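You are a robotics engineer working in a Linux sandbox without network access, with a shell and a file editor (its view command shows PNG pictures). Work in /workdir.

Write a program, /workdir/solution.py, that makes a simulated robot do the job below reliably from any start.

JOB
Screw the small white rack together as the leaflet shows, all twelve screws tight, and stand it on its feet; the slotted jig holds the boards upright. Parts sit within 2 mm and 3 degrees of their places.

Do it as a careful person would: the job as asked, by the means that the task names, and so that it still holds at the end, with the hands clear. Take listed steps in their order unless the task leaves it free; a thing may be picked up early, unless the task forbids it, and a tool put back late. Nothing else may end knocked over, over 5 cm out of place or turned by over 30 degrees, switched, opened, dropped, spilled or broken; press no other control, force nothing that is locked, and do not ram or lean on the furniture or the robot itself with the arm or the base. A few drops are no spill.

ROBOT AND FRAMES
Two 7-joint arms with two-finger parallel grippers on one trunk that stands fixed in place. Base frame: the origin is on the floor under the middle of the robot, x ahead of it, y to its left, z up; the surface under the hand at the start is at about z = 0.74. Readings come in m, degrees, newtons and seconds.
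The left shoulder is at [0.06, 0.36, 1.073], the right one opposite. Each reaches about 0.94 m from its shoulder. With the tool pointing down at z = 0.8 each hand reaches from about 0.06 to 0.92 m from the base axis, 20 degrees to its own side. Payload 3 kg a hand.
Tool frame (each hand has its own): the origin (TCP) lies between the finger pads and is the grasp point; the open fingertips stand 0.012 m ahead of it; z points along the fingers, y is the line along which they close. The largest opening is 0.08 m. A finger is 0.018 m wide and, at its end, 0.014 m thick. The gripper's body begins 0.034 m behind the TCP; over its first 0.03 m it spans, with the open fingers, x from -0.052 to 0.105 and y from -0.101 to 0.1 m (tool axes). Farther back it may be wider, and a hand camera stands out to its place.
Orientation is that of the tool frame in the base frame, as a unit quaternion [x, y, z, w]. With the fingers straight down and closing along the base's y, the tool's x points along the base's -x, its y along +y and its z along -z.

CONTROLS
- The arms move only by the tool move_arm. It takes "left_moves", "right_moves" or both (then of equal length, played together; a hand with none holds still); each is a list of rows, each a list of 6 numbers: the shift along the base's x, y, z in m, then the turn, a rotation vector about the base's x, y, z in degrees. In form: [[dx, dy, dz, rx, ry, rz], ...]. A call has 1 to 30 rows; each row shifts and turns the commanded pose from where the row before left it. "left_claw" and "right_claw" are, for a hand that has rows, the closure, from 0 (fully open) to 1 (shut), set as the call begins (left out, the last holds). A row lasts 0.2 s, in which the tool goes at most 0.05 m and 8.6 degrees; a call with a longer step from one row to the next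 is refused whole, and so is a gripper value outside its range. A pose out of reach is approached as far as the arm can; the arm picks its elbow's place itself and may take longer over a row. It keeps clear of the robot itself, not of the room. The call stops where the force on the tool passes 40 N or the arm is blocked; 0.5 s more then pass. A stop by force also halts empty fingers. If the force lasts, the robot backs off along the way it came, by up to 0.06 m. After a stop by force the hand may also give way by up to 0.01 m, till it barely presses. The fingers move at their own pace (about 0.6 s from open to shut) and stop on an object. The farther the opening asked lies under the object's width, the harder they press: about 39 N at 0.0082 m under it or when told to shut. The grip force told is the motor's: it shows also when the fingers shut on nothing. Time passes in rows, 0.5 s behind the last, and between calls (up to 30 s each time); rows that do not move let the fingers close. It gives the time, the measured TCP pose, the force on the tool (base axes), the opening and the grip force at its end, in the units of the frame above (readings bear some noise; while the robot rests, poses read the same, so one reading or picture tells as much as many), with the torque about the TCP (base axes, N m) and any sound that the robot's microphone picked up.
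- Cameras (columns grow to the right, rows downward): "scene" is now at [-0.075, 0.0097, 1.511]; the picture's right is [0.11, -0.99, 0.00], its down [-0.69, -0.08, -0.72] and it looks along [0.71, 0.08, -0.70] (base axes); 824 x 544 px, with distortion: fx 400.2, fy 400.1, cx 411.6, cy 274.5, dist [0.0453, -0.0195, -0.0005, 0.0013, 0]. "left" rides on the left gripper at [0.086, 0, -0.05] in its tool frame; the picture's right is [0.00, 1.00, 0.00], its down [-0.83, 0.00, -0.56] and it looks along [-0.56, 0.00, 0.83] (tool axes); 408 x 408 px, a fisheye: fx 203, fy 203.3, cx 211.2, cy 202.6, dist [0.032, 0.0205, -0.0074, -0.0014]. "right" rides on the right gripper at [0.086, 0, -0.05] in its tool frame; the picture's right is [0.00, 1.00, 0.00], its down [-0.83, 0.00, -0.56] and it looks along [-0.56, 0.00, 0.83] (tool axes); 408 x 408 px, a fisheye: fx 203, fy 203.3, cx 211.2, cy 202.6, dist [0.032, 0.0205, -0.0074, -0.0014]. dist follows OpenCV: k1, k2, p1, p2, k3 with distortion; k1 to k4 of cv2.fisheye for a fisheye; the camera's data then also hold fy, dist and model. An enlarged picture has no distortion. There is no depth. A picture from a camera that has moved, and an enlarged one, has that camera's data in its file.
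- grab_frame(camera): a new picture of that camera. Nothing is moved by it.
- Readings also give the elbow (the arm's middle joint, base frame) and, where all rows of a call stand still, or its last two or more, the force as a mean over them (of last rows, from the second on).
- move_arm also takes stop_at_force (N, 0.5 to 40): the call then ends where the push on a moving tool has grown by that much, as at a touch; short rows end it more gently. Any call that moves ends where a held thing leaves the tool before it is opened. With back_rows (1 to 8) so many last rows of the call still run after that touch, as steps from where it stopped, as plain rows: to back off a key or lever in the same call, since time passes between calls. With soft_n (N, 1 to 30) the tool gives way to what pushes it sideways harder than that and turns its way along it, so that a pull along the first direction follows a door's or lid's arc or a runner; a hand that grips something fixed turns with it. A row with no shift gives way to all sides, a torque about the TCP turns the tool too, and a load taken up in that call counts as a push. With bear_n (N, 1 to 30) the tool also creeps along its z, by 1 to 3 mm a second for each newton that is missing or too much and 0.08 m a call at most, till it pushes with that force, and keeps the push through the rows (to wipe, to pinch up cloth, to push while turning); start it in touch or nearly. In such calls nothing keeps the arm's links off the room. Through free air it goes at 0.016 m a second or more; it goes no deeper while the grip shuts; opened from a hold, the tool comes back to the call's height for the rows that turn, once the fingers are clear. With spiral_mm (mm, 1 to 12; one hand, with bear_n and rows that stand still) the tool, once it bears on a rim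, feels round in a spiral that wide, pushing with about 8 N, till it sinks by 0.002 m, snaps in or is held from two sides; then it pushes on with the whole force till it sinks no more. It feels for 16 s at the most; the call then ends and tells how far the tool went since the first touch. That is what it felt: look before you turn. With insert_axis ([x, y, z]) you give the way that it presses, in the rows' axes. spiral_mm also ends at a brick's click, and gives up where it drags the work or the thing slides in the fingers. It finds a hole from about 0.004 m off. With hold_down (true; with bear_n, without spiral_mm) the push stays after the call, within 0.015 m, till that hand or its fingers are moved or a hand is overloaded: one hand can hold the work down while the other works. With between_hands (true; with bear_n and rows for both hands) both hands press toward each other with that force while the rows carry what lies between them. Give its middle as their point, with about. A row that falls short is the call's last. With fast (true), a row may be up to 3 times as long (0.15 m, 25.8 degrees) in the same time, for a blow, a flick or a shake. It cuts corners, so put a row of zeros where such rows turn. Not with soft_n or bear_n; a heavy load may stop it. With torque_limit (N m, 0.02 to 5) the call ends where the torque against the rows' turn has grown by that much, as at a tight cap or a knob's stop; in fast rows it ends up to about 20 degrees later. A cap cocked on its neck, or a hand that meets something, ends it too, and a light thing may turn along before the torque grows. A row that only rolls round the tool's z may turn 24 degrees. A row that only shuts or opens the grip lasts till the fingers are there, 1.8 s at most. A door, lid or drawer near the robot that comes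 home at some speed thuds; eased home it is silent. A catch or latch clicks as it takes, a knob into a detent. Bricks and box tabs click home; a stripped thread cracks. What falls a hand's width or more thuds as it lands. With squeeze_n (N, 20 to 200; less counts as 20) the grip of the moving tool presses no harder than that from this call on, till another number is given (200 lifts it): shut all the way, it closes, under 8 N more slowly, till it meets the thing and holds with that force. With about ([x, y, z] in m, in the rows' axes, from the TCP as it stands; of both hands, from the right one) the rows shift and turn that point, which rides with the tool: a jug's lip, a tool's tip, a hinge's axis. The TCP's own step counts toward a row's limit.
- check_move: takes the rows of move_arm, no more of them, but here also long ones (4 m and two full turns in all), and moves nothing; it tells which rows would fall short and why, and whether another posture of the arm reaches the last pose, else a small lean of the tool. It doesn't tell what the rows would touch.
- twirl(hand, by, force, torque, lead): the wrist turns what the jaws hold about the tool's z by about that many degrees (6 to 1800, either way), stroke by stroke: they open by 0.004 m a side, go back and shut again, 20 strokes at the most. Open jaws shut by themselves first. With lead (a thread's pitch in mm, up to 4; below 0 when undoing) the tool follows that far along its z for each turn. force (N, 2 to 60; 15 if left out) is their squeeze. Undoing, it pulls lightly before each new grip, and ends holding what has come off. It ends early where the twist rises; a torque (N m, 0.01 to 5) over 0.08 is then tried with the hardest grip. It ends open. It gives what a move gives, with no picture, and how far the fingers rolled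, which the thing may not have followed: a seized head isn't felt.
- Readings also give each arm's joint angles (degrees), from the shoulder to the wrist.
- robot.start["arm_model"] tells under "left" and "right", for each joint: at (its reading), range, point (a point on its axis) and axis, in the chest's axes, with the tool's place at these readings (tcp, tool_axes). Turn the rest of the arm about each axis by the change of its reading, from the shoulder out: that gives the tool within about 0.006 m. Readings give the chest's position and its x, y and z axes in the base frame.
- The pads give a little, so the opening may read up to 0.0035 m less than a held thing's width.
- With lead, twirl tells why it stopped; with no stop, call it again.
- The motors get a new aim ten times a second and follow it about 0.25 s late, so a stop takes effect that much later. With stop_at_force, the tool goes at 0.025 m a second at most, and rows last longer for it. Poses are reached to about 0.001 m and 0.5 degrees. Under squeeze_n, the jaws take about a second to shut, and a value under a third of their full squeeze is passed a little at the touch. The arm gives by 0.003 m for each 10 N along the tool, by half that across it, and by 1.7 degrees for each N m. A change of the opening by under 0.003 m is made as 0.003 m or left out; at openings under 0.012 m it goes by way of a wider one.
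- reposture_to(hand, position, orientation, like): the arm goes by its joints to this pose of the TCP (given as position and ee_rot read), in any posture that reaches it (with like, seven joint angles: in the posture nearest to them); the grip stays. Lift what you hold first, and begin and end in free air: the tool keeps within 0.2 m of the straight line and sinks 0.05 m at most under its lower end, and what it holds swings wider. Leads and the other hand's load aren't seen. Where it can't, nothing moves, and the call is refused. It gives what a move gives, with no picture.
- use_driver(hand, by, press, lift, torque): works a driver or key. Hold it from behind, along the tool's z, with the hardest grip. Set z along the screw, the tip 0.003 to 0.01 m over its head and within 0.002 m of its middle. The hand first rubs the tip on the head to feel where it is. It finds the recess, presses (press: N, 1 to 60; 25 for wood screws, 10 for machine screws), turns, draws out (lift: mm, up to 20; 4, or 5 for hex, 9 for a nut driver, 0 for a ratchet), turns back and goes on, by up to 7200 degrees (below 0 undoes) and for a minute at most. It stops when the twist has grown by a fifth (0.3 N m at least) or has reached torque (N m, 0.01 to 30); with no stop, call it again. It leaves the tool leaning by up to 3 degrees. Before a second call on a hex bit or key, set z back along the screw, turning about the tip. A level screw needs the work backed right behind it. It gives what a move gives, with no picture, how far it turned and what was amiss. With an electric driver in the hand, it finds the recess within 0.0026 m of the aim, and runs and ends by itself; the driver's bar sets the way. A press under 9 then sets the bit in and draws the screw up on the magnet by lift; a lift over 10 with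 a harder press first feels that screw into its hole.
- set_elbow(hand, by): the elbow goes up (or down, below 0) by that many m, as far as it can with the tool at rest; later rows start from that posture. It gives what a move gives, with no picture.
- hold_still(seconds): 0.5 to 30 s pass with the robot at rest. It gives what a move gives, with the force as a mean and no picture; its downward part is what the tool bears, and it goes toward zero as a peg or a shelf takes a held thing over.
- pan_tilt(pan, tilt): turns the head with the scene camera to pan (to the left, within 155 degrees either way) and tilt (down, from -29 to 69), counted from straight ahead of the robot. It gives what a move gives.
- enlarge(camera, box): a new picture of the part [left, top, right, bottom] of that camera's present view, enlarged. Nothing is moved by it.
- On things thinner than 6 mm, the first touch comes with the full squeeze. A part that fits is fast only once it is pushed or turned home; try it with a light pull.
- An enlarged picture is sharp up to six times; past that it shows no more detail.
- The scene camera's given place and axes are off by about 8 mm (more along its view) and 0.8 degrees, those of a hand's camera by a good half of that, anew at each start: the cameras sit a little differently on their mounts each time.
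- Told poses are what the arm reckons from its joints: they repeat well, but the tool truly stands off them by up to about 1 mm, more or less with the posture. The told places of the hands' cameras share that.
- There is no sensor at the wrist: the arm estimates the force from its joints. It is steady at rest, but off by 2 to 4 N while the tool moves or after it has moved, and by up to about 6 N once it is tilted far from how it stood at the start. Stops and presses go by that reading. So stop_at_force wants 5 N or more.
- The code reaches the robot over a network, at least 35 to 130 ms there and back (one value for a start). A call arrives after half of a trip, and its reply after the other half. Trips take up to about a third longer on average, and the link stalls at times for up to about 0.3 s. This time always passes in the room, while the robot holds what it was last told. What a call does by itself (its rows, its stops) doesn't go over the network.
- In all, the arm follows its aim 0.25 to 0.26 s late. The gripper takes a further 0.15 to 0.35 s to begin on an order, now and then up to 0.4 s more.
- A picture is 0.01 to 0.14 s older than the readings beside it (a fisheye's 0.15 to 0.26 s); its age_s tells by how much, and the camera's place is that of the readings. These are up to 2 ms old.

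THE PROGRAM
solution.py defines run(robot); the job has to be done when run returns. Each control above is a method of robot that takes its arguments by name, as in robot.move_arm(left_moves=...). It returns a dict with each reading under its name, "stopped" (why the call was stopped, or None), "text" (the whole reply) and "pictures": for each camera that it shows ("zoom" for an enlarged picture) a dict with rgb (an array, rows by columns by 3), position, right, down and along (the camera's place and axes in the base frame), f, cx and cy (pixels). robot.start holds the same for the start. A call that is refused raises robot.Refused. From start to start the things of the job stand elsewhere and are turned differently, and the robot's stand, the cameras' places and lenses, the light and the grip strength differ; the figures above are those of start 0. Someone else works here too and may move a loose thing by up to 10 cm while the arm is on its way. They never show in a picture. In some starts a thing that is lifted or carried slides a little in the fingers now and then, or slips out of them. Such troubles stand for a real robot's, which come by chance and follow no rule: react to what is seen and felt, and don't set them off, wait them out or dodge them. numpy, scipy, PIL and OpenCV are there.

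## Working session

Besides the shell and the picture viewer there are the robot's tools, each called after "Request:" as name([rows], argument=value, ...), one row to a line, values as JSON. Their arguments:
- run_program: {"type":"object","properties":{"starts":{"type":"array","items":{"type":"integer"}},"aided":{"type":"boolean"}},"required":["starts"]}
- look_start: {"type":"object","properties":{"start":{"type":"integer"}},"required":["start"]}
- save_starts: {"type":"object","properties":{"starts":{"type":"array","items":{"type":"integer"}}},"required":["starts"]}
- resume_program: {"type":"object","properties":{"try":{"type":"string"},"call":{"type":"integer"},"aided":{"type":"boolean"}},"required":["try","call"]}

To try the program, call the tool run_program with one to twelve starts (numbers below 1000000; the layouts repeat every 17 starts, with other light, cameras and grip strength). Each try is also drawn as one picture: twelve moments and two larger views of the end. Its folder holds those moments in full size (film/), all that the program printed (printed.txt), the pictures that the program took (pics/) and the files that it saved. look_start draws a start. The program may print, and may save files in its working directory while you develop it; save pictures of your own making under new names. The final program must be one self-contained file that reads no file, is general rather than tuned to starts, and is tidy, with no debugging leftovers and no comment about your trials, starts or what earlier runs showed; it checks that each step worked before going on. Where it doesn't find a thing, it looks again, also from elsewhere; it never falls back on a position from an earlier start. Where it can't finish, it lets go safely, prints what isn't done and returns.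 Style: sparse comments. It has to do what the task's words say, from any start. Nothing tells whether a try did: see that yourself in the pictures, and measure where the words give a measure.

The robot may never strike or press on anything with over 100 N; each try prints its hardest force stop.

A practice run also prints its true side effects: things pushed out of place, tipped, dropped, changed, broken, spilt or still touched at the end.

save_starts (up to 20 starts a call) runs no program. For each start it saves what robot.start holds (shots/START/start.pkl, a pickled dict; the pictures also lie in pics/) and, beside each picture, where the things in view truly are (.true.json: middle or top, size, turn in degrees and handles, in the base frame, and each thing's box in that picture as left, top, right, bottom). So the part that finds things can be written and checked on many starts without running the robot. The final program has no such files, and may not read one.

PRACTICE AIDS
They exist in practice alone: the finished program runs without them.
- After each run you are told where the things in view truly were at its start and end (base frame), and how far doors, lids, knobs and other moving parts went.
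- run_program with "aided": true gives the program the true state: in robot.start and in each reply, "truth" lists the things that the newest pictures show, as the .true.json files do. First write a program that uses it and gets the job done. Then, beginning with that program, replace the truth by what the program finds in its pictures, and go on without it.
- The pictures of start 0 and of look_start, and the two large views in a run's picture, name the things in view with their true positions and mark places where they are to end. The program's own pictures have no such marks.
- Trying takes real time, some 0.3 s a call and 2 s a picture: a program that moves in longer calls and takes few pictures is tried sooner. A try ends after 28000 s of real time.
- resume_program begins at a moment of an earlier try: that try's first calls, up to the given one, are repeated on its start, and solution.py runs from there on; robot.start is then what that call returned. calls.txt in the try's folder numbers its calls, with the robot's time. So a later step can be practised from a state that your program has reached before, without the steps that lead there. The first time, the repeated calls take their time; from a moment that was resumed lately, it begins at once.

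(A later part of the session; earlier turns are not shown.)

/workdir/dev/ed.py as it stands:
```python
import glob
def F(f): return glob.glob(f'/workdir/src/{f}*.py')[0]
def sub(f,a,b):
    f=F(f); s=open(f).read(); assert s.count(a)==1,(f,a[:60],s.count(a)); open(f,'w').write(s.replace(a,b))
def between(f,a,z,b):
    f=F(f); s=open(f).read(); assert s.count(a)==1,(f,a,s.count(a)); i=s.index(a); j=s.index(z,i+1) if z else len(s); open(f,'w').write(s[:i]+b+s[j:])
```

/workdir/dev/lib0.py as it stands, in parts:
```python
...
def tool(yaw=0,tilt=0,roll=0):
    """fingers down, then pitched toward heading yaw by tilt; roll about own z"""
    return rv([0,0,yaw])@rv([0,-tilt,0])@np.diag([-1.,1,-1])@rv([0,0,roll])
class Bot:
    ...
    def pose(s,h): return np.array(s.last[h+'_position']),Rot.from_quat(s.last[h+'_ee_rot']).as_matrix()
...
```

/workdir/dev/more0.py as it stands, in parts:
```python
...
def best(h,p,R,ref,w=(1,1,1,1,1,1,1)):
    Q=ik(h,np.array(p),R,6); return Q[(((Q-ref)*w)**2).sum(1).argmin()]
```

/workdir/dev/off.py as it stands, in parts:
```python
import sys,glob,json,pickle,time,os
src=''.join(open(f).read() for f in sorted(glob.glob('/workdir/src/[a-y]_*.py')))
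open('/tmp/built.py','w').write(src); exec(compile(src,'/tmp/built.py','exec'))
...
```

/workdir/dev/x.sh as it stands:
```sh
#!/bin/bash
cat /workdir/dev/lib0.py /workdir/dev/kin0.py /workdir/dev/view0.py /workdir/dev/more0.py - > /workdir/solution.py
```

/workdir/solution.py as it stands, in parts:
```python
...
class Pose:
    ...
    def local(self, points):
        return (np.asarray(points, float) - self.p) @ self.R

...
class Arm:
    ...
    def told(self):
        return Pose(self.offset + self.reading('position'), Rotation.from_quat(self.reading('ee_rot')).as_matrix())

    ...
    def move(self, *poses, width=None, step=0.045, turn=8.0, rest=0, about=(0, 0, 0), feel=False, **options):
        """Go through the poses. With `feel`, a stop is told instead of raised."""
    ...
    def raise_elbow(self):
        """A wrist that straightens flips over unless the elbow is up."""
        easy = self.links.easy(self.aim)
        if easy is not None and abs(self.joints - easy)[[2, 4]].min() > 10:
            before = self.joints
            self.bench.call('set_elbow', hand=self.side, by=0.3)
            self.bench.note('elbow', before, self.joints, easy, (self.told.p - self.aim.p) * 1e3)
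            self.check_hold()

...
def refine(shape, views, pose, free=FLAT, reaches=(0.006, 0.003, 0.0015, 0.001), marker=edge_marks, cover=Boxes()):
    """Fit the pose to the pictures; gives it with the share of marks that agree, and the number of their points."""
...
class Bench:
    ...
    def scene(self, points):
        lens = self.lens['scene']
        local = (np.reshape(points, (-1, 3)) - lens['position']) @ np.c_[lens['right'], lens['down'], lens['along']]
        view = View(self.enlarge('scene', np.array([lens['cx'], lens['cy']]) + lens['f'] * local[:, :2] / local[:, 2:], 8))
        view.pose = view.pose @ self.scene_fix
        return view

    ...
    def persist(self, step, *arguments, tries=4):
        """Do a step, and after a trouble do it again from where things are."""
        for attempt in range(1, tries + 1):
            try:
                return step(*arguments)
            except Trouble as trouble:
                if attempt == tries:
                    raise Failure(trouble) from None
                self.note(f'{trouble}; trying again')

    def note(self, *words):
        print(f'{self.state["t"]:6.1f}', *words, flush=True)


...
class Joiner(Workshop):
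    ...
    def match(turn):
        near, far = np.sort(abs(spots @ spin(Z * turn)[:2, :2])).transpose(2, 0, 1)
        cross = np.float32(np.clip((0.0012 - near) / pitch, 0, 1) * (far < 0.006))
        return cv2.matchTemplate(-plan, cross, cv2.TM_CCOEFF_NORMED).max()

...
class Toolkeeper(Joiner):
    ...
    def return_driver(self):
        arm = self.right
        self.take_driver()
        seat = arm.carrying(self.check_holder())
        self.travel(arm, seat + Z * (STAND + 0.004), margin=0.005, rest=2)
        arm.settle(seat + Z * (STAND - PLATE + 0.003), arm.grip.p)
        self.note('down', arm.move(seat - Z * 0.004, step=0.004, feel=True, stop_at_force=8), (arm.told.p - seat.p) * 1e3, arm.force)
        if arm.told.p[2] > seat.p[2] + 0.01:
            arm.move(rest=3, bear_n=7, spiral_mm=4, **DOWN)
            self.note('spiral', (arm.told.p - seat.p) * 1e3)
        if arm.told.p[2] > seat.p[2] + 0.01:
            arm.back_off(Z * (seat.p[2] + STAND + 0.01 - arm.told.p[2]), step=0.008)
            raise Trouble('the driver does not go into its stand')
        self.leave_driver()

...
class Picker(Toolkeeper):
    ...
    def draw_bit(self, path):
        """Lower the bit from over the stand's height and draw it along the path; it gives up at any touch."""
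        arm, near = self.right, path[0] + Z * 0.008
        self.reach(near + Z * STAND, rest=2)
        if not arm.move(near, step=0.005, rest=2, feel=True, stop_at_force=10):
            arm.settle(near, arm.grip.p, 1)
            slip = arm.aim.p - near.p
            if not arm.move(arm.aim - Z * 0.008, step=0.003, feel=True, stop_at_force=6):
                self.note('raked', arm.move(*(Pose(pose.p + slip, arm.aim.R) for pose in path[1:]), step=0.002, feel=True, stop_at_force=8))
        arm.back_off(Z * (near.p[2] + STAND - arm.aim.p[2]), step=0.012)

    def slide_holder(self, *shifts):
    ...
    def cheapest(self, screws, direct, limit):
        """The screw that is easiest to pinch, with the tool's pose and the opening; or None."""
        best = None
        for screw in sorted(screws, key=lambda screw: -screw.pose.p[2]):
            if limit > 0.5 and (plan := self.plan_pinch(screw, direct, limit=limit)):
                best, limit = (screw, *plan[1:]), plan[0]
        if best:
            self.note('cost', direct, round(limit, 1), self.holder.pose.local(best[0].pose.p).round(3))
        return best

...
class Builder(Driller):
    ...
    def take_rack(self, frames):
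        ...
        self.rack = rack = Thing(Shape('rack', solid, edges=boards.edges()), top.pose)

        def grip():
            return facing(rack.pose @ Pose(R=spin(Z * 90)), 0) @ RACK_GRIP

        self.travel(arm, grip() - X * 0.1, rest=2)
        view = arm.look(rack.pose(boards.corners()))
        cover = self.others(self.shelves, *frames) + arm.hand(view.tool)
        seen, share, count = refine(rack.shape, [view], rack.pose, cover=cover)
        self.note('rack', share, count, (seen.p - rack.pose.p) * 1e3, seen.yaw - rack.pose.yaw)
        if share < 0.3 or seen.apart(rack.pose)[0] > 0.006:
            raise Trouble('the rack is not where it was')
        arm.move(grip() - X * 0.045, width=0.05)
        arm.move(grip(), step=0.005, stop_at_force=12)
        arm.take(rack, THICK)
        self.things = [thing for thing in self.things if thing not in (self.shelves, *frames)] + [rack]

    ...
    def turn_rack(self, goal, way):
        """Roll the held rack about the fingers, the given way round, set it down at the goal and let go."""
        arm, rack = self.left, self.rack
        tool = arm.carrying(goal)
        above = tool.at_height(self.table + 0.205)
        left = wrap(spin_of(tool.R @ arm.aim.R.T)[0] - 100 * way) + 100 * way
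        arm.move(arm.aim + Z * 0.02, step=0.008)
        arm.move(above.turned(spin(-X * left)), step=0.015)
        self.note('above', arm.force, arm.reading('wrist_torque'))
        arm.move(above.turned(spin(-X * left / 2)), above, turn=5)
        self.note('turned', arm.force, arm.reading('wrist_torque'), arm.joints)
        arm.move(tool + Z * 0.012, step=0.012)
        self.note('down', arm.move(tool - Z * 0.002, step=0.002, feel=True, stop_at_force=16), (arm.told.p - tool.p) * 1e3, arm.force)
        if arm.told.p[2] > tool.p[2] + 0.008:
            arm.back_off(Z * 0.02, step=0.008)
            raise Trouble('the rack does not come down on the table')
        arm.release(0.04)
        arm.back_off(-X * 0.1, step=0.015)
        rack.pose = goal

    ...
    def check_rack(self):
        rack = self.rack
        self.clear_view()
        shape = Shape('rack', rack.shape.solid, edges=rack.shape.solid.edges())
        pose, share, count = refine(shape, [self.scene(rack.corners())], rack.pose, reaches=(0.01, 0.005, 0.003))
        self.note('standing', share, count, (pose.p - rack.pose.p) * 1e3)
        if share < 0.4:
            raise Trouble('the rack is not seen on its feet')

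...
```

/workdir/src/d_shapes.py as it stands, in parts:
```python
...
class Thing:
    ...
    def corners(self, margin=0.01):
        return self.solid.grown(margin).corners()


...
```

```bash
cd /workdir && cp -r src /tmp/src_prefinal && cat > /tmp/e1.py <<'EOT'
exec(open('/workdir/dev/ed.py').read())
sub('h_t',"""        self.note('down', arm.move(seat - Z * 0.004, step=0.004, feel=True, stop_at_force=8), (arm.told.p - seat.p) * 1e3, arm.force)
""","""        arm.move(seat - Z * 0.004, step=0.004, feel=True, stop_at_force=8)
        self.note('down', (arm.told.p - seat.p) * 1e3, arm.force)
""")
sub('i_s',"""                self.note('raked', arm.move(*(Pose(pose.p + slip, arm.aim.R) for pose in path[1:]), step=0.002, feel=True, stop_at_force=8))
""","""                arm.move(*(Pose(pose.p + slip, arm.aim.R) for pose in path[1:]), step=0.002, feel=True, stop_at_force=8)
                self.note('raked')
""")
sub('k_',"""        self.note('down', arm.move(tool - Z * 0.002, step=0.002, feel=True, stop_at_force=16), (arm.told.p - tool.p) * 1e3, arm.force)
""","""        arm.move(tool - Z * 0.002, step=0.002, feel=True, stop_at_force=16)
        self.note('down', (arm.told.p - tool.p) * 1e3, arm.force)
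""")
sub('b_',"""            before = self.joints
""","")
sub('b_',"self.bench.note('elbow', before, self.joints,","self.bench.note('elbow', self.joints,")
sub('k_',"seen, share, count = refine(rack.shape","seen, share, _ = refine(rack.shape")
sub('k_',"self.note('rack', share, count,","self.note('rack', share,")
sub('k_',"""        pose, share, count = refine(shape, [self.scene(rack.corners())], rack.pose, reaches=(0.01, 0.005, 0.003))
        self.note('standing', share, count, (pose.p - rack.pose.p) * 1e3)
""","""        _, share, _ = refine(shape, [self.scene(rack.corners())], rack.pose, reaches=(0.01, 0.005, 0.003))
        self.note('standing', share)
""")
sub('i_s',"""        if best:
            self.note('cost', direct, round(limit, 1), self.holder.pose.local(best[0].pose.p).round(3))
""","""        self.note('cost', direct, round(limit, 1), best and self.holder.pose.local(best[0].pose.p).round(3))
""")
EOT
python3 /tmp/e1.py
cat > dev/final.py <<'EOT'
import glob,re,sys
s=''.join(open(f).read() for f in sorted(glob.glob('/workdir/src/[a-y]_*.py')))
a="""                self.note(f'{trouble}; trying again')

    def note(self, *words):
        print(f'{self.state["t"]:6.1f}', *words, flush=True)
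"""
assert a in s
s=s.replace(a,"""                print(f'{self.state["t"]:.0f} s: {trouble}; trying again')\n""")
s=''.join(l for l in s.splitlines(True) if not re.match(r'\s*self\.(bench\.)?note\(.*\)$',l))
assert 'note(' not in s
open(sys.argv[1] if len(sys.argv)>1 else '/workdir/solution.py','w').write(s)
EOT
python3 dev/final.py && python3 -m py_compile solution.py && wc solution.py && (python3 -m pyflakes solution.py || true); awk 'length>135' solution.py | wc -l; grep -n "#" solution.py; grep -n "print(\|open(\|truth" solution.py; cat src/c_view.py src/d_shapes.py
```

```text
  2636  15941 133349 solution.py
0
33:# ---------------------------------------------------------------- geometry
212:# ---------------------------------------------------------------- the arms
303:        # With the upper arm upright, the first joint can stand in for the third.
475:# ---------------------------------------------------------------- pictures
531:# ---------------------------------------------------------------- the things
656:# ---------------------------------------------------------------- finding and measuring
851:# ---------------------------------------------------------------- seeing screws
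965:# ---------------------------------------------------------------- the bench
1053:            # The arm cuts corners and sways, so the way keeps farther off things than its ends have to.
1186:# ---------------------------------------------------------------- taking stock
1345:# ---------------------------------------------------------------- frames, jig and boards
1459:            # The arm gives and the fingers slip, so the hand goes a little farther than the jig is to.
1584:            # The arm's small errors depend on its posture and come again, so the next aim makes up for them.
1591:# ---------------------------------------------------------------- the electric driver
1694:# ---------------------------------------------------------------- handling screws
1752:                # A screw that swings far slides off the pads, and one held by its ends may shoot out.
1925:            # The very tips may hold it all the same.
2195:# ---------------------------------------------------------------- setting screws
2298:# ---------------------------------------------------------------- driving screws
2418:            # One that goes all the way down has slipped off the board.
2451:        # A screw that stands in its pilot hole sinks no farther by itself, however low the pictures put it.
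2487:# ---------------------------------------------------------------- turning the rack
1183:                print(f'{self.state["t"]:.0f} s: {trouble}; trying again')
2634:            print(f'Stopped: {trouble}. Not done:', '; '.join(dict.fromkeys(name for name, *_ in steps[number:])))
2636:    print('The rack is screwed together and stands on its feet.')


# ---------------------------------------------------------------- pictures

class View:
    """An undistorted picture with its camera's pose. A hand's camera has a given place on it, and a true mount."""

    def __init__(self, picture, mount=None, given=CAMERA):
        self.rgb = np.asarray(picture['rgb'])
        self.f, self.c = picture['f'], np.array([picture['cx'], picture['cy']])
        axes = np.c_[picture['right'], picture['down'], picture['along']]
        self.pose = Pose(picture['position'], Rotation.from_matrix(axes).as_matrix())
        self.tool = self.pose @ given.inverse()
        if mount is not None:
            self.pose = self.tool @ mount
        self.log = np.log(self.rgb.astype(np.float32) + 12)

    def project(self, points):
        local = self.pose.local(points)
        return self.c + self.f * local[..., :2] / np.maximum(local[..., 2:], 1e-4)

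    def rays(self, pixels):
        flat = (np.asarray(pixels, float) - self.c) / self.f
        return unit(np.concatenate([flat, np.ones_like(flat[..., :1])], -1) @ self.pose.R.T)

    def hit(self, pixels, point, normal=Z):
        """Where the pixels' rays meet a plane."""
        rays = self.rays(pixels)
        return self.pose.p + rays * (((point - self.pose.p) @ normal) / (rays @ normal))[..., None]

    def sees(self, points, border=2):
        pixels = self.project(points)
        return ((pixels > border) & (pixels < np.array(self.rgb.shape[1::-1]) - 1 - border)).all(-1)

    def scale(self, point):
        """Pixels to the metre at a point."""
        return self.f / self.pose.local(point)[..., 2]

    def sample(self, pixels, image=None):
        pixels = np.asarray(pixels, np.float32)
        return cv2.remap(self.log if image is None else image, pixels[..., 0], pixels[..., 1], cv2.INTER_LINEAR,
                         borderMode=cv2.BORDER_REPLICATE)

    def plan(self, points):
        """The picture (log of RGB) at a grid of points, smoothed to suit the grid."""
        rows, columns = points.shape[:2]
        pitch = np.linalg.norm(points[0, 1] - points[0, 0]) * abs(self.scale(points[rows // 2, columns // 2]))
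        image = cv2.GaussianBlur(self.log, (0, 0), min(0.4 * pitch, 5)) if pitch > 1.3 else None
        return self.sample(self.project(points), image)


def grid(pose, half, pitch):
    """Points on the pose's xy plane; rows run along its y, columns along its x."""
    nx, ny = (int(round(h / pitch)) for h in np.broadcast_to(half, 2))
    y, x = np.mgrid[-ny:ny + 1, -nx:nx + 1] * pitch
    return pose(np.dstack([x, y, np.zeros_like(x)]))


# ---------------------------------------------------------------- the things

THICK = 0.014
BOARD_LENGTH, BOARD_WIDTH = 0.17, 0.095
PITCH = 0.1
JIG_HEIGHT, SLOT_DEPTH, SLOT_RIM = 0.04, 0.032, 0.0176
CLEATS = 0.018
PLATE, BLOCK, STAND = 0.008, 0.028, 0.07
DRIVER_HOLE = np.array([0.093, 0.045, PLATE])
HAND_DRIVER = Boxes([(0.088, 0.098), (-0.05, -0.04), (STAND, 0.1)], [(0.08, 0.107), (-0.058, -0.032), (0.095, 0.12)],
                    [(0.076, 0.112), (-0.063, -0.027), (0.115, 0.202)])
SCREW_LENGTH, HEAD_RADIUS, SHANK_RADIUS = 0.03, 0.00385, 0.00175
COUNTERSINK, PILOT = 0.0042, 0.0015
HOLES = np.array([(u, v, 0) for u in (-PITCH, 0, PITCH) for v in (-0.028, 0.028)])


def loop(corners, z=0.0, closed=True):
    """Edges on an upward face, in the form of Boxes.edges."""
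    corners = [np.array([*c, z]) for c in corners]
    return np.array([[a, b, Z, Z] for a, b in zip(corners, corners[1:] + corners[:closed])])


def line(a, b):
    return loop([a, b], closed=False)


def rectangle(x, y, z=0.0):
    return loop([(x[0], y[0]), (x[1], y[0]), (x[1], y[1]), (x[0], y[1])], z)


class Shape:
    """solid: for clearance; outline and stripes (light or dark): to search by; edges and holes: to measure by."""

    def __init__(self, name, solid, outline=np.zeros((0, 4, 3)), edges=None, stripes=None, holes=(), radius=0.0):
        self.name, self.solid, self.outline, self.edges = name, solid, outline, edges
        self.holes, self.radius = np.reshape(holes, (-1, 3)), radius
        self.cues = [('edge', outline[:, :2])] + [(kind, lines[:, :2]) for kind, lines in (stripes or {}).items()]
        if len(holes):
            self.cues.append(('spot', np.stack([self.holes, self.holes + X * 1e-3], 1)))


class Thing:
    def __init__(self, shape, pose):
        self.shape, self.pose = shape, pose

    @property
    def solid(self):
        return self.shape.solid.at(self.pose)

    def corners(self, margin=0.01):
        return self.solid.grown(margin).corners()


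def frame_shape(name, hand):
    """Origin on the outer face over the middle rung, x toward the top; the round corner is at y of sign `hand`."""
    def rail(inset):
        side, top, radius = 0.0625 - inset, 0.175 - inset, 0.05 - inset
        arc = [(0.125 + radius * np.sin(a), hand * (0.0125 + radius * np.cos(a))) for a in np.linspace(0, np.pi / 2, 7)]
        return loop([(-0.132, hand * side), *arc, (top, -hand * side), (-0.132, -hand * side)], closed=False)

    rungs = [line((u + side, -0.0485), (u + side, 0.0485)) for u in (-PITCH, 0, PITCH) for side in (-0.008, 0.008)]
    outline = np.vstack([rail(0), rail(THICK), *rungs])
    depth = (-THICK, 0)
    solid = Boxes([(-0.135, 0.175), (0.0485, 0.0625), depth], [(-0.135, 0.175), (-0.0625, -0.0485), depth],
                  [(0.135, 0.175), (-0.0625, 0.0625), depth],
                  *([(u - 0.008, u + 0.008), (-0.0485, 0.0485), depth] for u in (-PITCH, 0, PITCH)))
    return Shape(name, solid, outline, outline, {'light': rail(THICK / 2)}, HOLES, COUNTERSINK)


def board_shape(name, places):
    """Boards on their long edge, origin in the middle, x along them."""
    length, top = (-BOARD_LENGTH / 2, BOARD_LENGTH / 2), BOARD_WIDTH / 2
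    across = [(y - THICK / 2, y + THICK / 2) for y in places]
    solid = Boxes(*([length, y, (-top, top)] for y in across))
    tops = np.vstack([loop([(length[0], y), (length[1], y)], top, False) for y in places])
    return Shape(name, solid, np.vstack([rectangle(length, y, top) for y in across]), solid.edges(), {'light': tops})


def shelves_shape():
    """The standing boards in the axes of a frame on them, origin in the middle of their upper ends."""
    across, wide = [(u - THICK / 2, u + THICK / 2) for u in (-PITCH, 0, PITCH)], (-BOARD_WIDTH / 2, BOARD_WIDTH / 2)
    edges = Boxes(*([u, wide, (-0.08, 0)] for u in across)).edges()
    shape = Shape('boards', Boxes(*([u, wide, (-BOARD_LENGTH, 0)] for u in across)),
                  np.vstack([rectangle(u, wide) for u in across]), edges[edges[:, :2, 2].max(1) > -0.01])
    shape.holes, shape.radius = HOLES, PILOT
    return shape


def jig_shape():
    """Origin in the middle of the top, slots along x."""
    solid = Boxes([(-0.06, 0.06), (-0.135, 0.135), (-JIG_HEIGHT, 0)])
    slots = np.vstack([rectangle((-0.049, 0.049), (y - 0.0085, y + 0.0085)) for y in (-PITCH, 0, PITCH)])
    shade = np.vstack([line((-0.045, y), (0.045, y)) for y in (-PITCH, 0, PITCH)])
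    outline = np.vstack([rectangle((-0.06, 0.06), (-0.135, 0.135)), slots])
    return Shape('jig', solid, outline, outline, {'dark': shade})


def holder_shape():
    """Origin on the table under the middle, x toward the drivers."""
    block, stand = [(-0.1375, -0.0025), (-0.09, 0.09)], [(0.061, 0.125), (-0.08, 0.08)]
    solid = Boxes([(-0.145, 0.145), (-0.09, 0.09), (0, PLATE)], [*block, (PLATE, BLOCK)], [*stand, (PLATE, STAND)])
    holes = [(-0.07 + 0.045 * i, 0.045 * j, BLOCK) for i in (-1, 0, 1) for j in (-1.5, -0.5, 0.5, 1.5)]
    around = np.array([-0.005, 0.005])
    return Shape('holder', solid, np.vstack([rectangle(*block, BLOCK), rectangle(*stand, STAND)]), solid.edges(),
                 {'orange': rectangle(DRIVER_HOLE[0] + around, DRIVER_HOLE[1] + around, 0.17)}, holes, 0.00225)


def driver_shape():
    """The electric driver, origin at the tip of its bit, z toward the handle."""
    body = Boxes([(-0.021, 0.021), (-0.021, 0.021), (0.112, 0.22)])
    way_bar = Boxes([(-0.033, 0.022), (-0.008, 0.008), (0.094, 0.111)])
    solid = body + way_bar + Boxes([(-0.017, 0.017)] * 2 + [(0.084, 0.112)], [(-0.004, 0.004)] * 2 + [(0, 0.084)])
    return Shape('driver', solid, rectangle((-0.021, 0.021), (-0.021, 0.021), 0.22), body.edges(),
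                 {'orange': rectangle((-0.012, 0.012), (-0.012, 0.012), 0.22)})


FRAMES = frame_shape('first frame', -1), frame_shape('second frame', 1)
BOARD, BOARDS = board_shape('board', [0]), board_shape('boards', [-0.05, 0, 0.05])
SHELVES, JIG, HOLDER, DRIVER = shelves_shape(), jig_shape(), holder_shape(), driver_shape()
SCREW = Shape('screw', Boxes([(-HEAD_RADIUS, HEAD_RADIUS)] * 2 + [(-0.003, 0)],
                             [(-SHANK_RADIUS, SHANK_RADIUS)] * 2 + [(-SCREW_LENGTH, -0.003)]))
LADDER = Shape('frame', Boxes(), FRAMES[0].outline[abs(FRAMES[0].outline[:, :2, 0]).max(1) < 0.135], None,
               {'light': np.vstack([line((-0.13, v), (0.13, v)) for v in (-0.0555, 0.0555)])}, HOLES)
python3.13: No module named pyflakes
```

```bash
cd /workdir && sed -n 1,125p src/h_parts.py; sed -n 1,135p src/i_screws.py
```

```text
# ---------------------------------------------------------------- frames, jig and boards

def frame_grips():
    """Tool poses on a lying frame with the width they meet, the best first."""
    places = [(0, 0, 90, 0.016), (0.04, 0.0555, 0, THICK), (0.04, -0.0555, 0, THICK)]
    for (u, v, yaw, width), tilt, side, roll in itertools.product(places, (10, 25, 35), (0, 180), (0, 180)):
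        R = attitude(yaw + side, tilt, roll)
        yield Pose((u, v, reach_down(R) - 0.0105), R), width


BOARD_GRIP = Pose((-0.01, 0, BOARD_WIDTH / 2 - 0.013), attitude(0, 10))
UPRIGHT = spin(Y * 90) @ spin(X * 180)
CORNER = np.array([BOARD_LENGTH / 2, 0, BOARD_WIDTH / 2])
BOARD_SIDES = Shape('board', BOARD.solid, edges=BOARD.edges[BOARD.edges[:, :2, 0].max(1) > 0])
DOWN = dict(insert_axis=[0, 0, -1], feel=True)


def slot_offset(view, rim, pitch=0.0001):
    """How far to the side of its expected place on the rim a slot shows."""
    tones = view.plan(grid(rim, (0.0025, 0.015), pitch)).mean(axis=(1, 2))
    steps = np.gradient(cv2.GaussianBlur(tones[None], (0, 0), 2.5)[0])
    width = round(SLOT_RIM / pitch)
    match = np.sqrt(np.maximum(-steps[:-width], 0) * np.maximum(steps[width:], 0))
    return (match.argmax() - (len(match) - 1) / 2) * pitch if match.max() > 0.015 else 0.0


def board_slide(view, board, pitch=0.0002):
    """How far along a held board its bare upper end shows from its expected place; 0 where that is unclear."""
    tones = view.plan(grid(board @ Pose(CORNER * [-1, 0, 1] + X * 0.015), (0.035, 0.004), pitch)).mean(0)
    steps = np.convolve(tones[:, 0] - tones[:, 2], np.repeat([-0.1, 0.1], 10), 'valid')[:-55]
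    steps *= [np.ptp(tones[k + 15:k + 75].mean(1)) < 0.25 for k in range(len(steps))]
    return (steps.argmax() + 9.5) * pitch - 0.02 if steps.max() > 0.12 else 0.0


class Joiner(Workshop):
    """Handles the frames, the jig and the boards."""

    def choose(self, arm, thing, grips, goals):
        """A grip that serves both where the thing is and at one of the goals."""
        boxes = self.others(thing)
        for sway, (grip, width), goal in itertools.product((0.035, 0.015, 0), grips, goals):
            if all(self.room(arm, [pose @ grip + Z * 0.04, pose @ grip], boxes, width + 0.014, sway=sway) > 0.001
                   for pose in (thing.pose, goal)):
                return grip, width, goal
        raise Trouble(f'no grip on the {thing.shape.name} is within reach')

    def grasp(self, arm, thing, grip, width, hover=0.04, free=LEVEL):
        """Hover over the grip, look once more, go down and shut the fingers."""
        self.travel(arm, thing.pose @ grip + Z * hover, width=width + 0.014, rest=2)
        before = thing.pose
        if not self.fit(thing, self.glance(arm, thing), free) or before.apart(thing.pose)[0] > 0.01:
            raise Trouble(f'the {thing.shape.name} is not where it was')
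        goal = thing.pose @ grip
        arm.move(goal + Z * 0.014, step=0.02)
        arm.move(goal, step=0.005, stop_at_force=12)
        arm.take(thing, width)

    def set_down(self, arm, goal, width, hover=0.03):
        tool = arm.carrying(goal)
        self.travel(arm, tool + Z * hover)
        arm.move(tool + Z * 0.008, step=0.015)
        arm.move(tool - Z * 0.002, step=0.003, feel=True, stop_at_force=8)
        arm.release(width)
        arm.back_off(Z * 0.04)

    def inspect_frame(self, frame):
        """Measure a frame and see which way its round corner lies."""
        self.sight(self.left, frame, FROM_ABOVE, FREE)
        self.take_stance(self.left, frame.pose.p - X * 0.12 * abs(frame.pose.R[0, 0]), FROM_ABOVE)
        ends = [self.left.look(frame.pose(rectangle((u - 0.05, u + 0.05), (-0.08, 0.08))[:, 0])) for u in (-0.145, 0.145)]
        frame.shape, frame.pose = identify_frame(ends, frame.pose)

    def clear_work_place(self):
        """Lay the first frame on the second."""
        arm, (first, second) = self.left, self.frames
        if not arm.held:
            for frame in (second, first):
                self.inspect_frame(frame)
            if first.shape is second.shape:
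                raise Trouble('the frames do not look like a pair')
            goals = [second.pose @ Pose((0.02, 0, THICK), spin(Z * turn)) @ Pose(-X * 0.02) for turn in (0, 180)]
            grip, width, self.pile = self.choose(arm, first, frame_grips(), goals)
            self.grasp(arm, first, grip, width)
        arm.move(arm.aim + Z * 0.03, step=0.015)
        self.set_down(arm, self.pile, arm.width + 0.014)
        self.park(arm)

    def drag(self, arm, first, *poses):
        """Press the open fingertips on a thing's top at the first pose, and drag it through the others."""
        self.travel(arm, first + Z * 0.025, OPEN)
        arm.raise_elbow()
        arm.move(first + Z * 0.004, step=0.008)
        arm.move(rest=5, bear_n=26, **DOWN)
        for pose in poses:
            arm.move(pose, step=0.008, turn=1.5, bear_n=26, **DOWN)
        arm.back_off(Z * 0.04)

    def drag_jig(self, goal):
        arm, jig = self.left, self.jig
        for tilt, back, yaw in ((15, 0.01, 0), (22, 0.01, 0), (30, 0.01, 0), (30, 0.025, -15), (38, 0.035, -20)):
            R = attitude(yaw, tilt)
            first, last = (pose @ Pose((-back, 0, reach_down(R)), R) for pose in (jig.pose, goal))
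            if self.room(arm, [first + Z * 0.025, first, *first.toward(last, 0.03, 5)], self.others(jig), OPEN) > 0.002:
                return self.drag(arm, first, last)
        raise Trouble('the jig is out of reach')

    def fetch_jig(self):
        jig, goal = self.jig, self.work_place
        for attempt in range(7):
            self.sight(self.left, jig, FROM_ABOVE, FLAT, OPEN, moved=self.jig_home is not None)
            self.jig_home = self.jig_home or jig.pose
            distance, angle = jig.pose.apart(goal)
            if distance < 0.01 + 0.002 * attempt and angle < 4 + attempt:
                return self.park(self.left)
            # The arm gives and the fingers slip, so the hand goes a little farther than the jig is to.
            beyond = -np.sign(jig.pose.yaw) * min(abs(jig.pose.yaw), 2 + attempt)
            self.drag_jig(goal.turned(spin(Z * beyond)) + unit(goal.p - jig.pose.p) * 0.006)
            jig.pose = goal
        raise Trouble('the jig does not slide')

    def in_slot(self, slot):
        return self.jig.pose @ Pose((0, slot * PITCH, BOARD_LENGTH / 2 - SLOT_DEPTH), UPRIGHT)



# ---------------------------------------------------------------- handling screws

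HEAD = np.array([0, 0, -0.0006])
PROUD = SCREW_LENGTH - THICK
CARRY_TILT, HOVER, APEX, SWEEP, FAIR = 25, 0.03, 0.053, 0.032, 8
LANES = [(x, y, BLOCK) for ys in ((0.012, -0.05), (-0.019, -0.078)) for x in (-0.079, -0.122, -0.036) for y in ys]
LANES += [(x, y, 0) for y in (-0.14, -0.172) for x in (-0.079, -0.122, -0.036)]
LANDINGS = [(0, 0.008, 0.008), (1, 0.021, 0.008), (3, 0.006, 0.006), (3, 0.024, 0.006)]
STUD = Boxes([(-0.005, 0.005), (-0.005, 0.005), (0, PROUD)])
RACK_SPACE = Boxes([(-0.075, 0.07), (-0.16, 0.19), (-JIG_HEIGHT, 0.16)])


def tiles(arm, pose, half, size=0.19):
    """Close pictures that cover a rectangle."""
    xs, ys = (np.linspace(-h, h, 1 + int(np.ceil(2 * h / size))) for h in half)
    return [arm.look(pose(rectangle(x, y)[:, 0]), 6) for x in zip(xs, xs[1:]) for y in zip(ys, ys[1:])]


def stands(screw):
    return screw.R[2, 2] > 0.9


def lying(head, yaw):
    return Pose(head, spin(Z * yaw) @ spin(-Y * 90))


def rolled(screw, degrees):
    """A lying screw rolls like a cone, round a point beyond its tip."""
    return screw.turned(spin(Z * degrees), screw(-Z * APEX))


def pinches(screw, holder, direct, boxes, limit):
    """Tool poses that take a screw, as (cost, pose, opening), the best first.

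    The fingertips stand on a floor, and the pads swing a lying screw into line as they shut.
    A direct pinch is one by the head, with the tip pointing away from the camera."""
    way = heading(-screw.R[:, 2])
    if stands(screw):
        return [(abs(yaw) / 90, Pose.holding(Z * 0.005, screw(HEAD), attitude(yaw, tilt)), 0.015)
                for yaw in sorted(range(-90, 91, 15), key=abs) for tilt in (20, 15)]
    spine = screw(np.linspace(HEAD, TIP, 31))
    radii = np.interp(np.arange(31), [0, 3], [HEAD_RADIUS, SHANK_RADIUS])
    found = []
    for yaw, tilt in itertools.product(way + np.arange(-12, 13, 6) if direct else holder.yaw + np.arange(0, 360, 7.5),
                                       (0, 5, -6, 8, 12, -12, 15, 25, -35, -45)):
        R, slope, skew = attitude(yaw, tilt), np.sin(np.radians(tilt)), abs(wrap(yaw - way, 180))
        slant = min(skew / (12 if direct else 35), 1.8) ** 2 + (tilt / 14) ** 2
        if slant > limit or HAND.at(Pose.holding(Z * 0.008, spine[12], R)).gap(boxes) < -0.016:
            continue
        along, y, _ = (spine @ attitude(yaw)).T
        for k, offset in itertools.product([0] if direct else [0, 10, 17, 23], (0, -0.003, 0.003, -0.0055, 0.0055, -0.0075, 0.0075)):
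            x = along - along[k] + offset
            between = np.nonzero(abs(x) < 0.0105 + radii)[0]
            for floor in holder.p[2] + np.array([0, PLATE, BLOCK]):
                bites = spine[:, 2] - floor - 0.009 * abs(slope) + np.clip(x, -0.009, 0.009) * slope
                if not (0.002 if direct else 0.0005) < bites[k] < 0.012:
                    continue
                low, high = (y - radii)[between].min(), (y + radii)[between].max()
                # A screw that swings far slides off the pads, and one held by its ends may shoot out.
                outermost = abs(x[[0, -1]]).max()
                risk = (5 + max(0, outermost - 0.006) / 0.0007 if outermost < 0.012 else
                        max(0, (skew - 60) / 7 + x[0] * np.sign(x[-1] - x[0]) / 0.0014) * (k == 0))
                cost = (slant + risk + (offset / 0.004) ** 2 + 2.5 * (k > 0) + max(0, 2 - bites[k] / 0.001)
                        + skew / 45 * np.clip(1 - bites[between[[0, -1]]].min() / 0.0007, 0, 3))
                pad = np.array([offset, y[k] - (low + high) / 2, FINGERTIP - bites[k]])
                found.append((cost, Pose.holding(pad, spine[k], R), max(high - low + 0.005, 0.013)))
    return sorted(found, key=lambda pinch: pinch[0])


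class Picker(Toolkeeper):
    """Finds the screws and picks them up."""

    def __init__(self, robot):
        super().__init__(robot)
        self.used, self.scans, self.sweeps, self.counted = 0, 0, 0, False
        self.failures, self.mirages, self.raked, self.holder_home = [], [], [], None

    @property
    def screws(self):
        return [thing for thing in self.things if thing.shape is SCREW]

    def obstacles(self, without=()):
        return sum((STUD.at(self.frame.pose @ Pose(HOLES[k])) for k in self.loose), super().obstacles(without))

    def floor_at(self, point):
        floor = self.table
        for thing in (self.holder, self.jig):
            boxes = thing.shape.solid
            under = (abs(thing.pose.local(point) - boxes.c) < boxes.h)[:, :2].all(1)
            floor = np.max(thing.pose.p[2] + (boxes.c + boxes.h)[under, 2], initial=floor)
        return floor

    def rest(self, pose, within=0.003):
        """A lying screw's pose with its ends put on the floor under them, where they nearly are."""
        ends = [end + Z * (gap if abs(gap := self.floor_at(end) + height - end[2]) < within else 0)
                for end, height in ((pose.p, HEAD_RADIUS), (pose(TIP), SHANK_RADIUS))]
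        return screw_at(*ends)

    def failed_at(self, pose):
        return sum(np.linalg.norm(tool(Z * FINGERTIP) - pose(TIP / 3)) < 0.018 for tool in self.failures)

    def judge(self, views, guess, cover):
        """The pose of a screw that may lie near the guess, and how likely it is one; a real one rests on something."""
        flat, best = self.rest(guess), (guess, 0)
        for start, free, less in ((flat, freedom(flat, (X, Y), [Z]), 0), (guess, FREE[:5], 0.035)):
            if best[1] < 0.93:
                pose, score = fit_screw(views, start, cover, free, crown=4)
                lift = min(end[2] - radius - self.floor_at(end) for end, radius in ((pose.p, HEAD_RADIUS), (pose(TIP), SHANK_RADIUS)))
                amiss = max(0, lift - 0.002, -0.003 - lift) + max(0, -0.0015 - SCREW.solid.at(pose).gap(self.holder.solid))
                best = max(best, (pose, score - less - 45 * amiss), key=lambda fit: fit[1])
        x, y, z = self.jig.pose.local(best[0](TIP / 2))
        in_slot = max(abs(x) / 0.055, abs(y) / 0.12, abs(wrap(y, PITCH)) / 0.011, abs(z) / 0.01) < 1
        return best[0], best[1] - in_slot - 0.1 * sum(overlap(best[0], mirage) > 0.3 for mirage in self.mirages)

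    def count_screws(self, views, areas):
        """The screws that the views show, as (pose, how likely), no more than are left."""
        holder, cover = self.holder.pose, self.others(*self.screws).grown([0.0012, 0.0012, -0.001])
        found = [(Pose(head), 1) for head in holder(HOLDER.holes) + Z * (PLATE + SCREW_LENGTH - BLOCK)
                 if head_shows(views, head, cover) > 0.75]
        guesses = [screw.pose for screw in self.screws if not stands(screw.pose)]
        guesses += [pose for area in areas for pose, _ in lying_screws(views, *area, cover)]
        fits = [self.judge(views, guess, cover) for guess in guesses if likeness(views, guess, cover) > 0.3]
        for pose, score in sorted(fits, key=lambda fit: 0.03 * self.failed_at(fit[0]) - fit[1]):
            if score > 0.72 and all(overlap(pose, other) < 0.5 for other, _ in found):
                found.append((self.rest(pose), score))
        return found[:2 * len(HOLES) - self.used]

    def scan_holder(self):
        """Find the holder and the screws that are not in the rack yet, each time from somewhat other places."""
        arm, holder, views = self.right, self.holder, []
        shift, self.scans = (0, 0.03, -0.03)[self.scans % 3], self.scans + 1
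        self.park(self.left)
        for ahead, sideways in ((-0.14, 0.13), (0.03, 0.16), (0.04, 0.03), (0.01, -0.15), (-0.14, -0.13)):
```

```bash
cd /workdir && cat > dev/lint.py <<'EOT'
import ast,re,builtins,collections
s=open('/workdir/solution.py').read(); t=ast.parse(s)
for f in ast.walk(t):
    if isinstance(f,ast.FunctionDef):
        st={n.id for n in ast.walk(f) if isinstance(n,ast.Name) and isinstance(n.ctx,ast.Store)}|{a.arg for a in f.args.args}
        ld={n.id for n in ast.walk(f) if isinstance(n,ast.Name) and isinstance(n.ctx,ast.Load)}
        u=st-ld-{'_','self'}
        if u: print('unused',f.name,f.lineno,u)
words=collections.Counter(re.findall(r'\w+',s))
for n in ast.walk(t):
    if isinstance(n,(ast.FunctionDef,ast.ClassDef)) and words[n.name]<2: print('uncalled',n.name)
    if isinstance(n,ast.Name) and isinstance(n.ctx,ast.Store) and words[n.id]<2: print('once',n.id)
stored={n.attr for n in ast.walk(t) if isinstance(n,ast.Attribute) and isinstance(n.ctx,ast.Store)}
loaded={n.attr for n in ast.walk(t) if isinstance(n,ast.Attribute) and isinstance(n.ctx,ast.Load)}
print('attr never read',stored-loaded)
import symtable
g={}; exec(compile(s,'s','exec'),g)
def walk(tb):
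    for sy in tb.get_symbols():
        if sy.is_global() and sy.get_name() not in g and not hasattr(builtins,sy.get_name()): print('undefined',tb.get_name(),sy.get_name())
    for c in tb.get_children(): walk(c)
walk(symtable.symtable(s,'s','exec'))
EOT
python3 dev/lint.py; for k in s1 s2 s3 k4 k5; do echo == $k; timeout 250 python3 /tmp/$k.py 2>&1 | tail -3; done; python3 dev/final.py; head -12 solution.py; tail -20 solution.py
```

```text
unused screw_marks 860 {'shape'}
uncalled __call__
uncalled __matmul__
uncalled __sub__
uncalled __getitem__
attr never read set()
undefined top u
undefined top v
undefined top ys
undefined top x
undefined top y
== s1
    reposture [-24. -28.   0. 143.   0.  66. -24.]
    standing 1.0
['jig', 'holder', 'driver', 'hand driver', 'insert', 'backdrop', 'backdrop', 'rack']
== s2
runs/050_start60/ck_11.pkl [1, 1, 1, 1, 1, 1, 1, 1, 1, 1, 1] 31
    screws 0 []
runs/050_start65/ck_11.pkl [1, 1, 1, 1, 1, 1, 1, 1, 1, 1, 1] 30
== s3
  File "/tmp/built.py", line 1185, in persist
    raise Failure(trouble) from None
Failure: the fingers missed the driver (opening 0.0 mm)
== k4
    stroke 50.4 12 [0.05  0.    0.012]
    raked
True
== k5
[-0.079 -0.14   0.005] 0 0.0 | [-0.079 -0.14   0.005] 0 0.0 | [-0.079 -0.14   0.005] 0 0.0 | [-0.079 -0.14   0.005] 0 0.0 | [-0.079 -0.14   0.005] 0 0.0 | [-0.079 -0.14   0.005] 0 0.0 | NONE NONE 
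[-0.079 -0.172  0.005] 1 0.0 | [-0.079 -0.172  0.005] 1 0.0 | [-0.079 -0.172  0.005] 1 0.0 | [-0.079 -0.172  0.005] 1 0.0 | [-0.079 -0.172  0.005] 1 0.0 | [-0.079 -0.172  0.005] 1 0.0 | NONE NONE 
[-0.079 -0.14   0.005] 0 0.0 | [-0.079 -0.14   0.005] 0 0.0 | [-0.079 -0.14   0.005] 0 0.0 | [-0.079 -0.14   0.005] 0 0.0 | [-0.079 -0.14   0.005] 0 0.0 | [-0.079 -0.14   0.005] 0 0.0 | [-0.036 -0.14   0.005] -180 0.0 | [-0.036 -0.14   0.005] 0 0.0 | 
"""Assemble the desk rack: boards into the jig, frames on top, twelve screws, then stand it up."""
import contextlib
import itertools

import cv2
import numpy as np
from scipy.optimize import least_squares
from scipy.spatial.transform import Rotation

X, Y, Z = np.eye(3)


                ('lay the second frame on the boards', lambda: self.lay_frame(self.frames[1]), 4),
                ('screw that down', self.screw_frame, 1),
                ('stand the rack on its feet', self.stand_rack, 4),
                ('put the screw holder back', self.return_holder, 2),
                ('see that the rack stands', self.check_rack, 2)]


def run(robot):
    builder = Builder(robot)
    steps = builder.steps()
    for number, (_, step, tries) in enumerate(steps):
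        try:
            builder.persist(step, tries=tries)
        except Exception as trouble:
            for arm in (builder.right, builder.left):
                    builder.let_go(arm)
            print(f'Stopped: {trouble}. Not done:', '; '.join(dict.fromkeys(name for name, *_ in steps[number:])))
            return
    print('The rack is screwed together and stands on its feet.')
```

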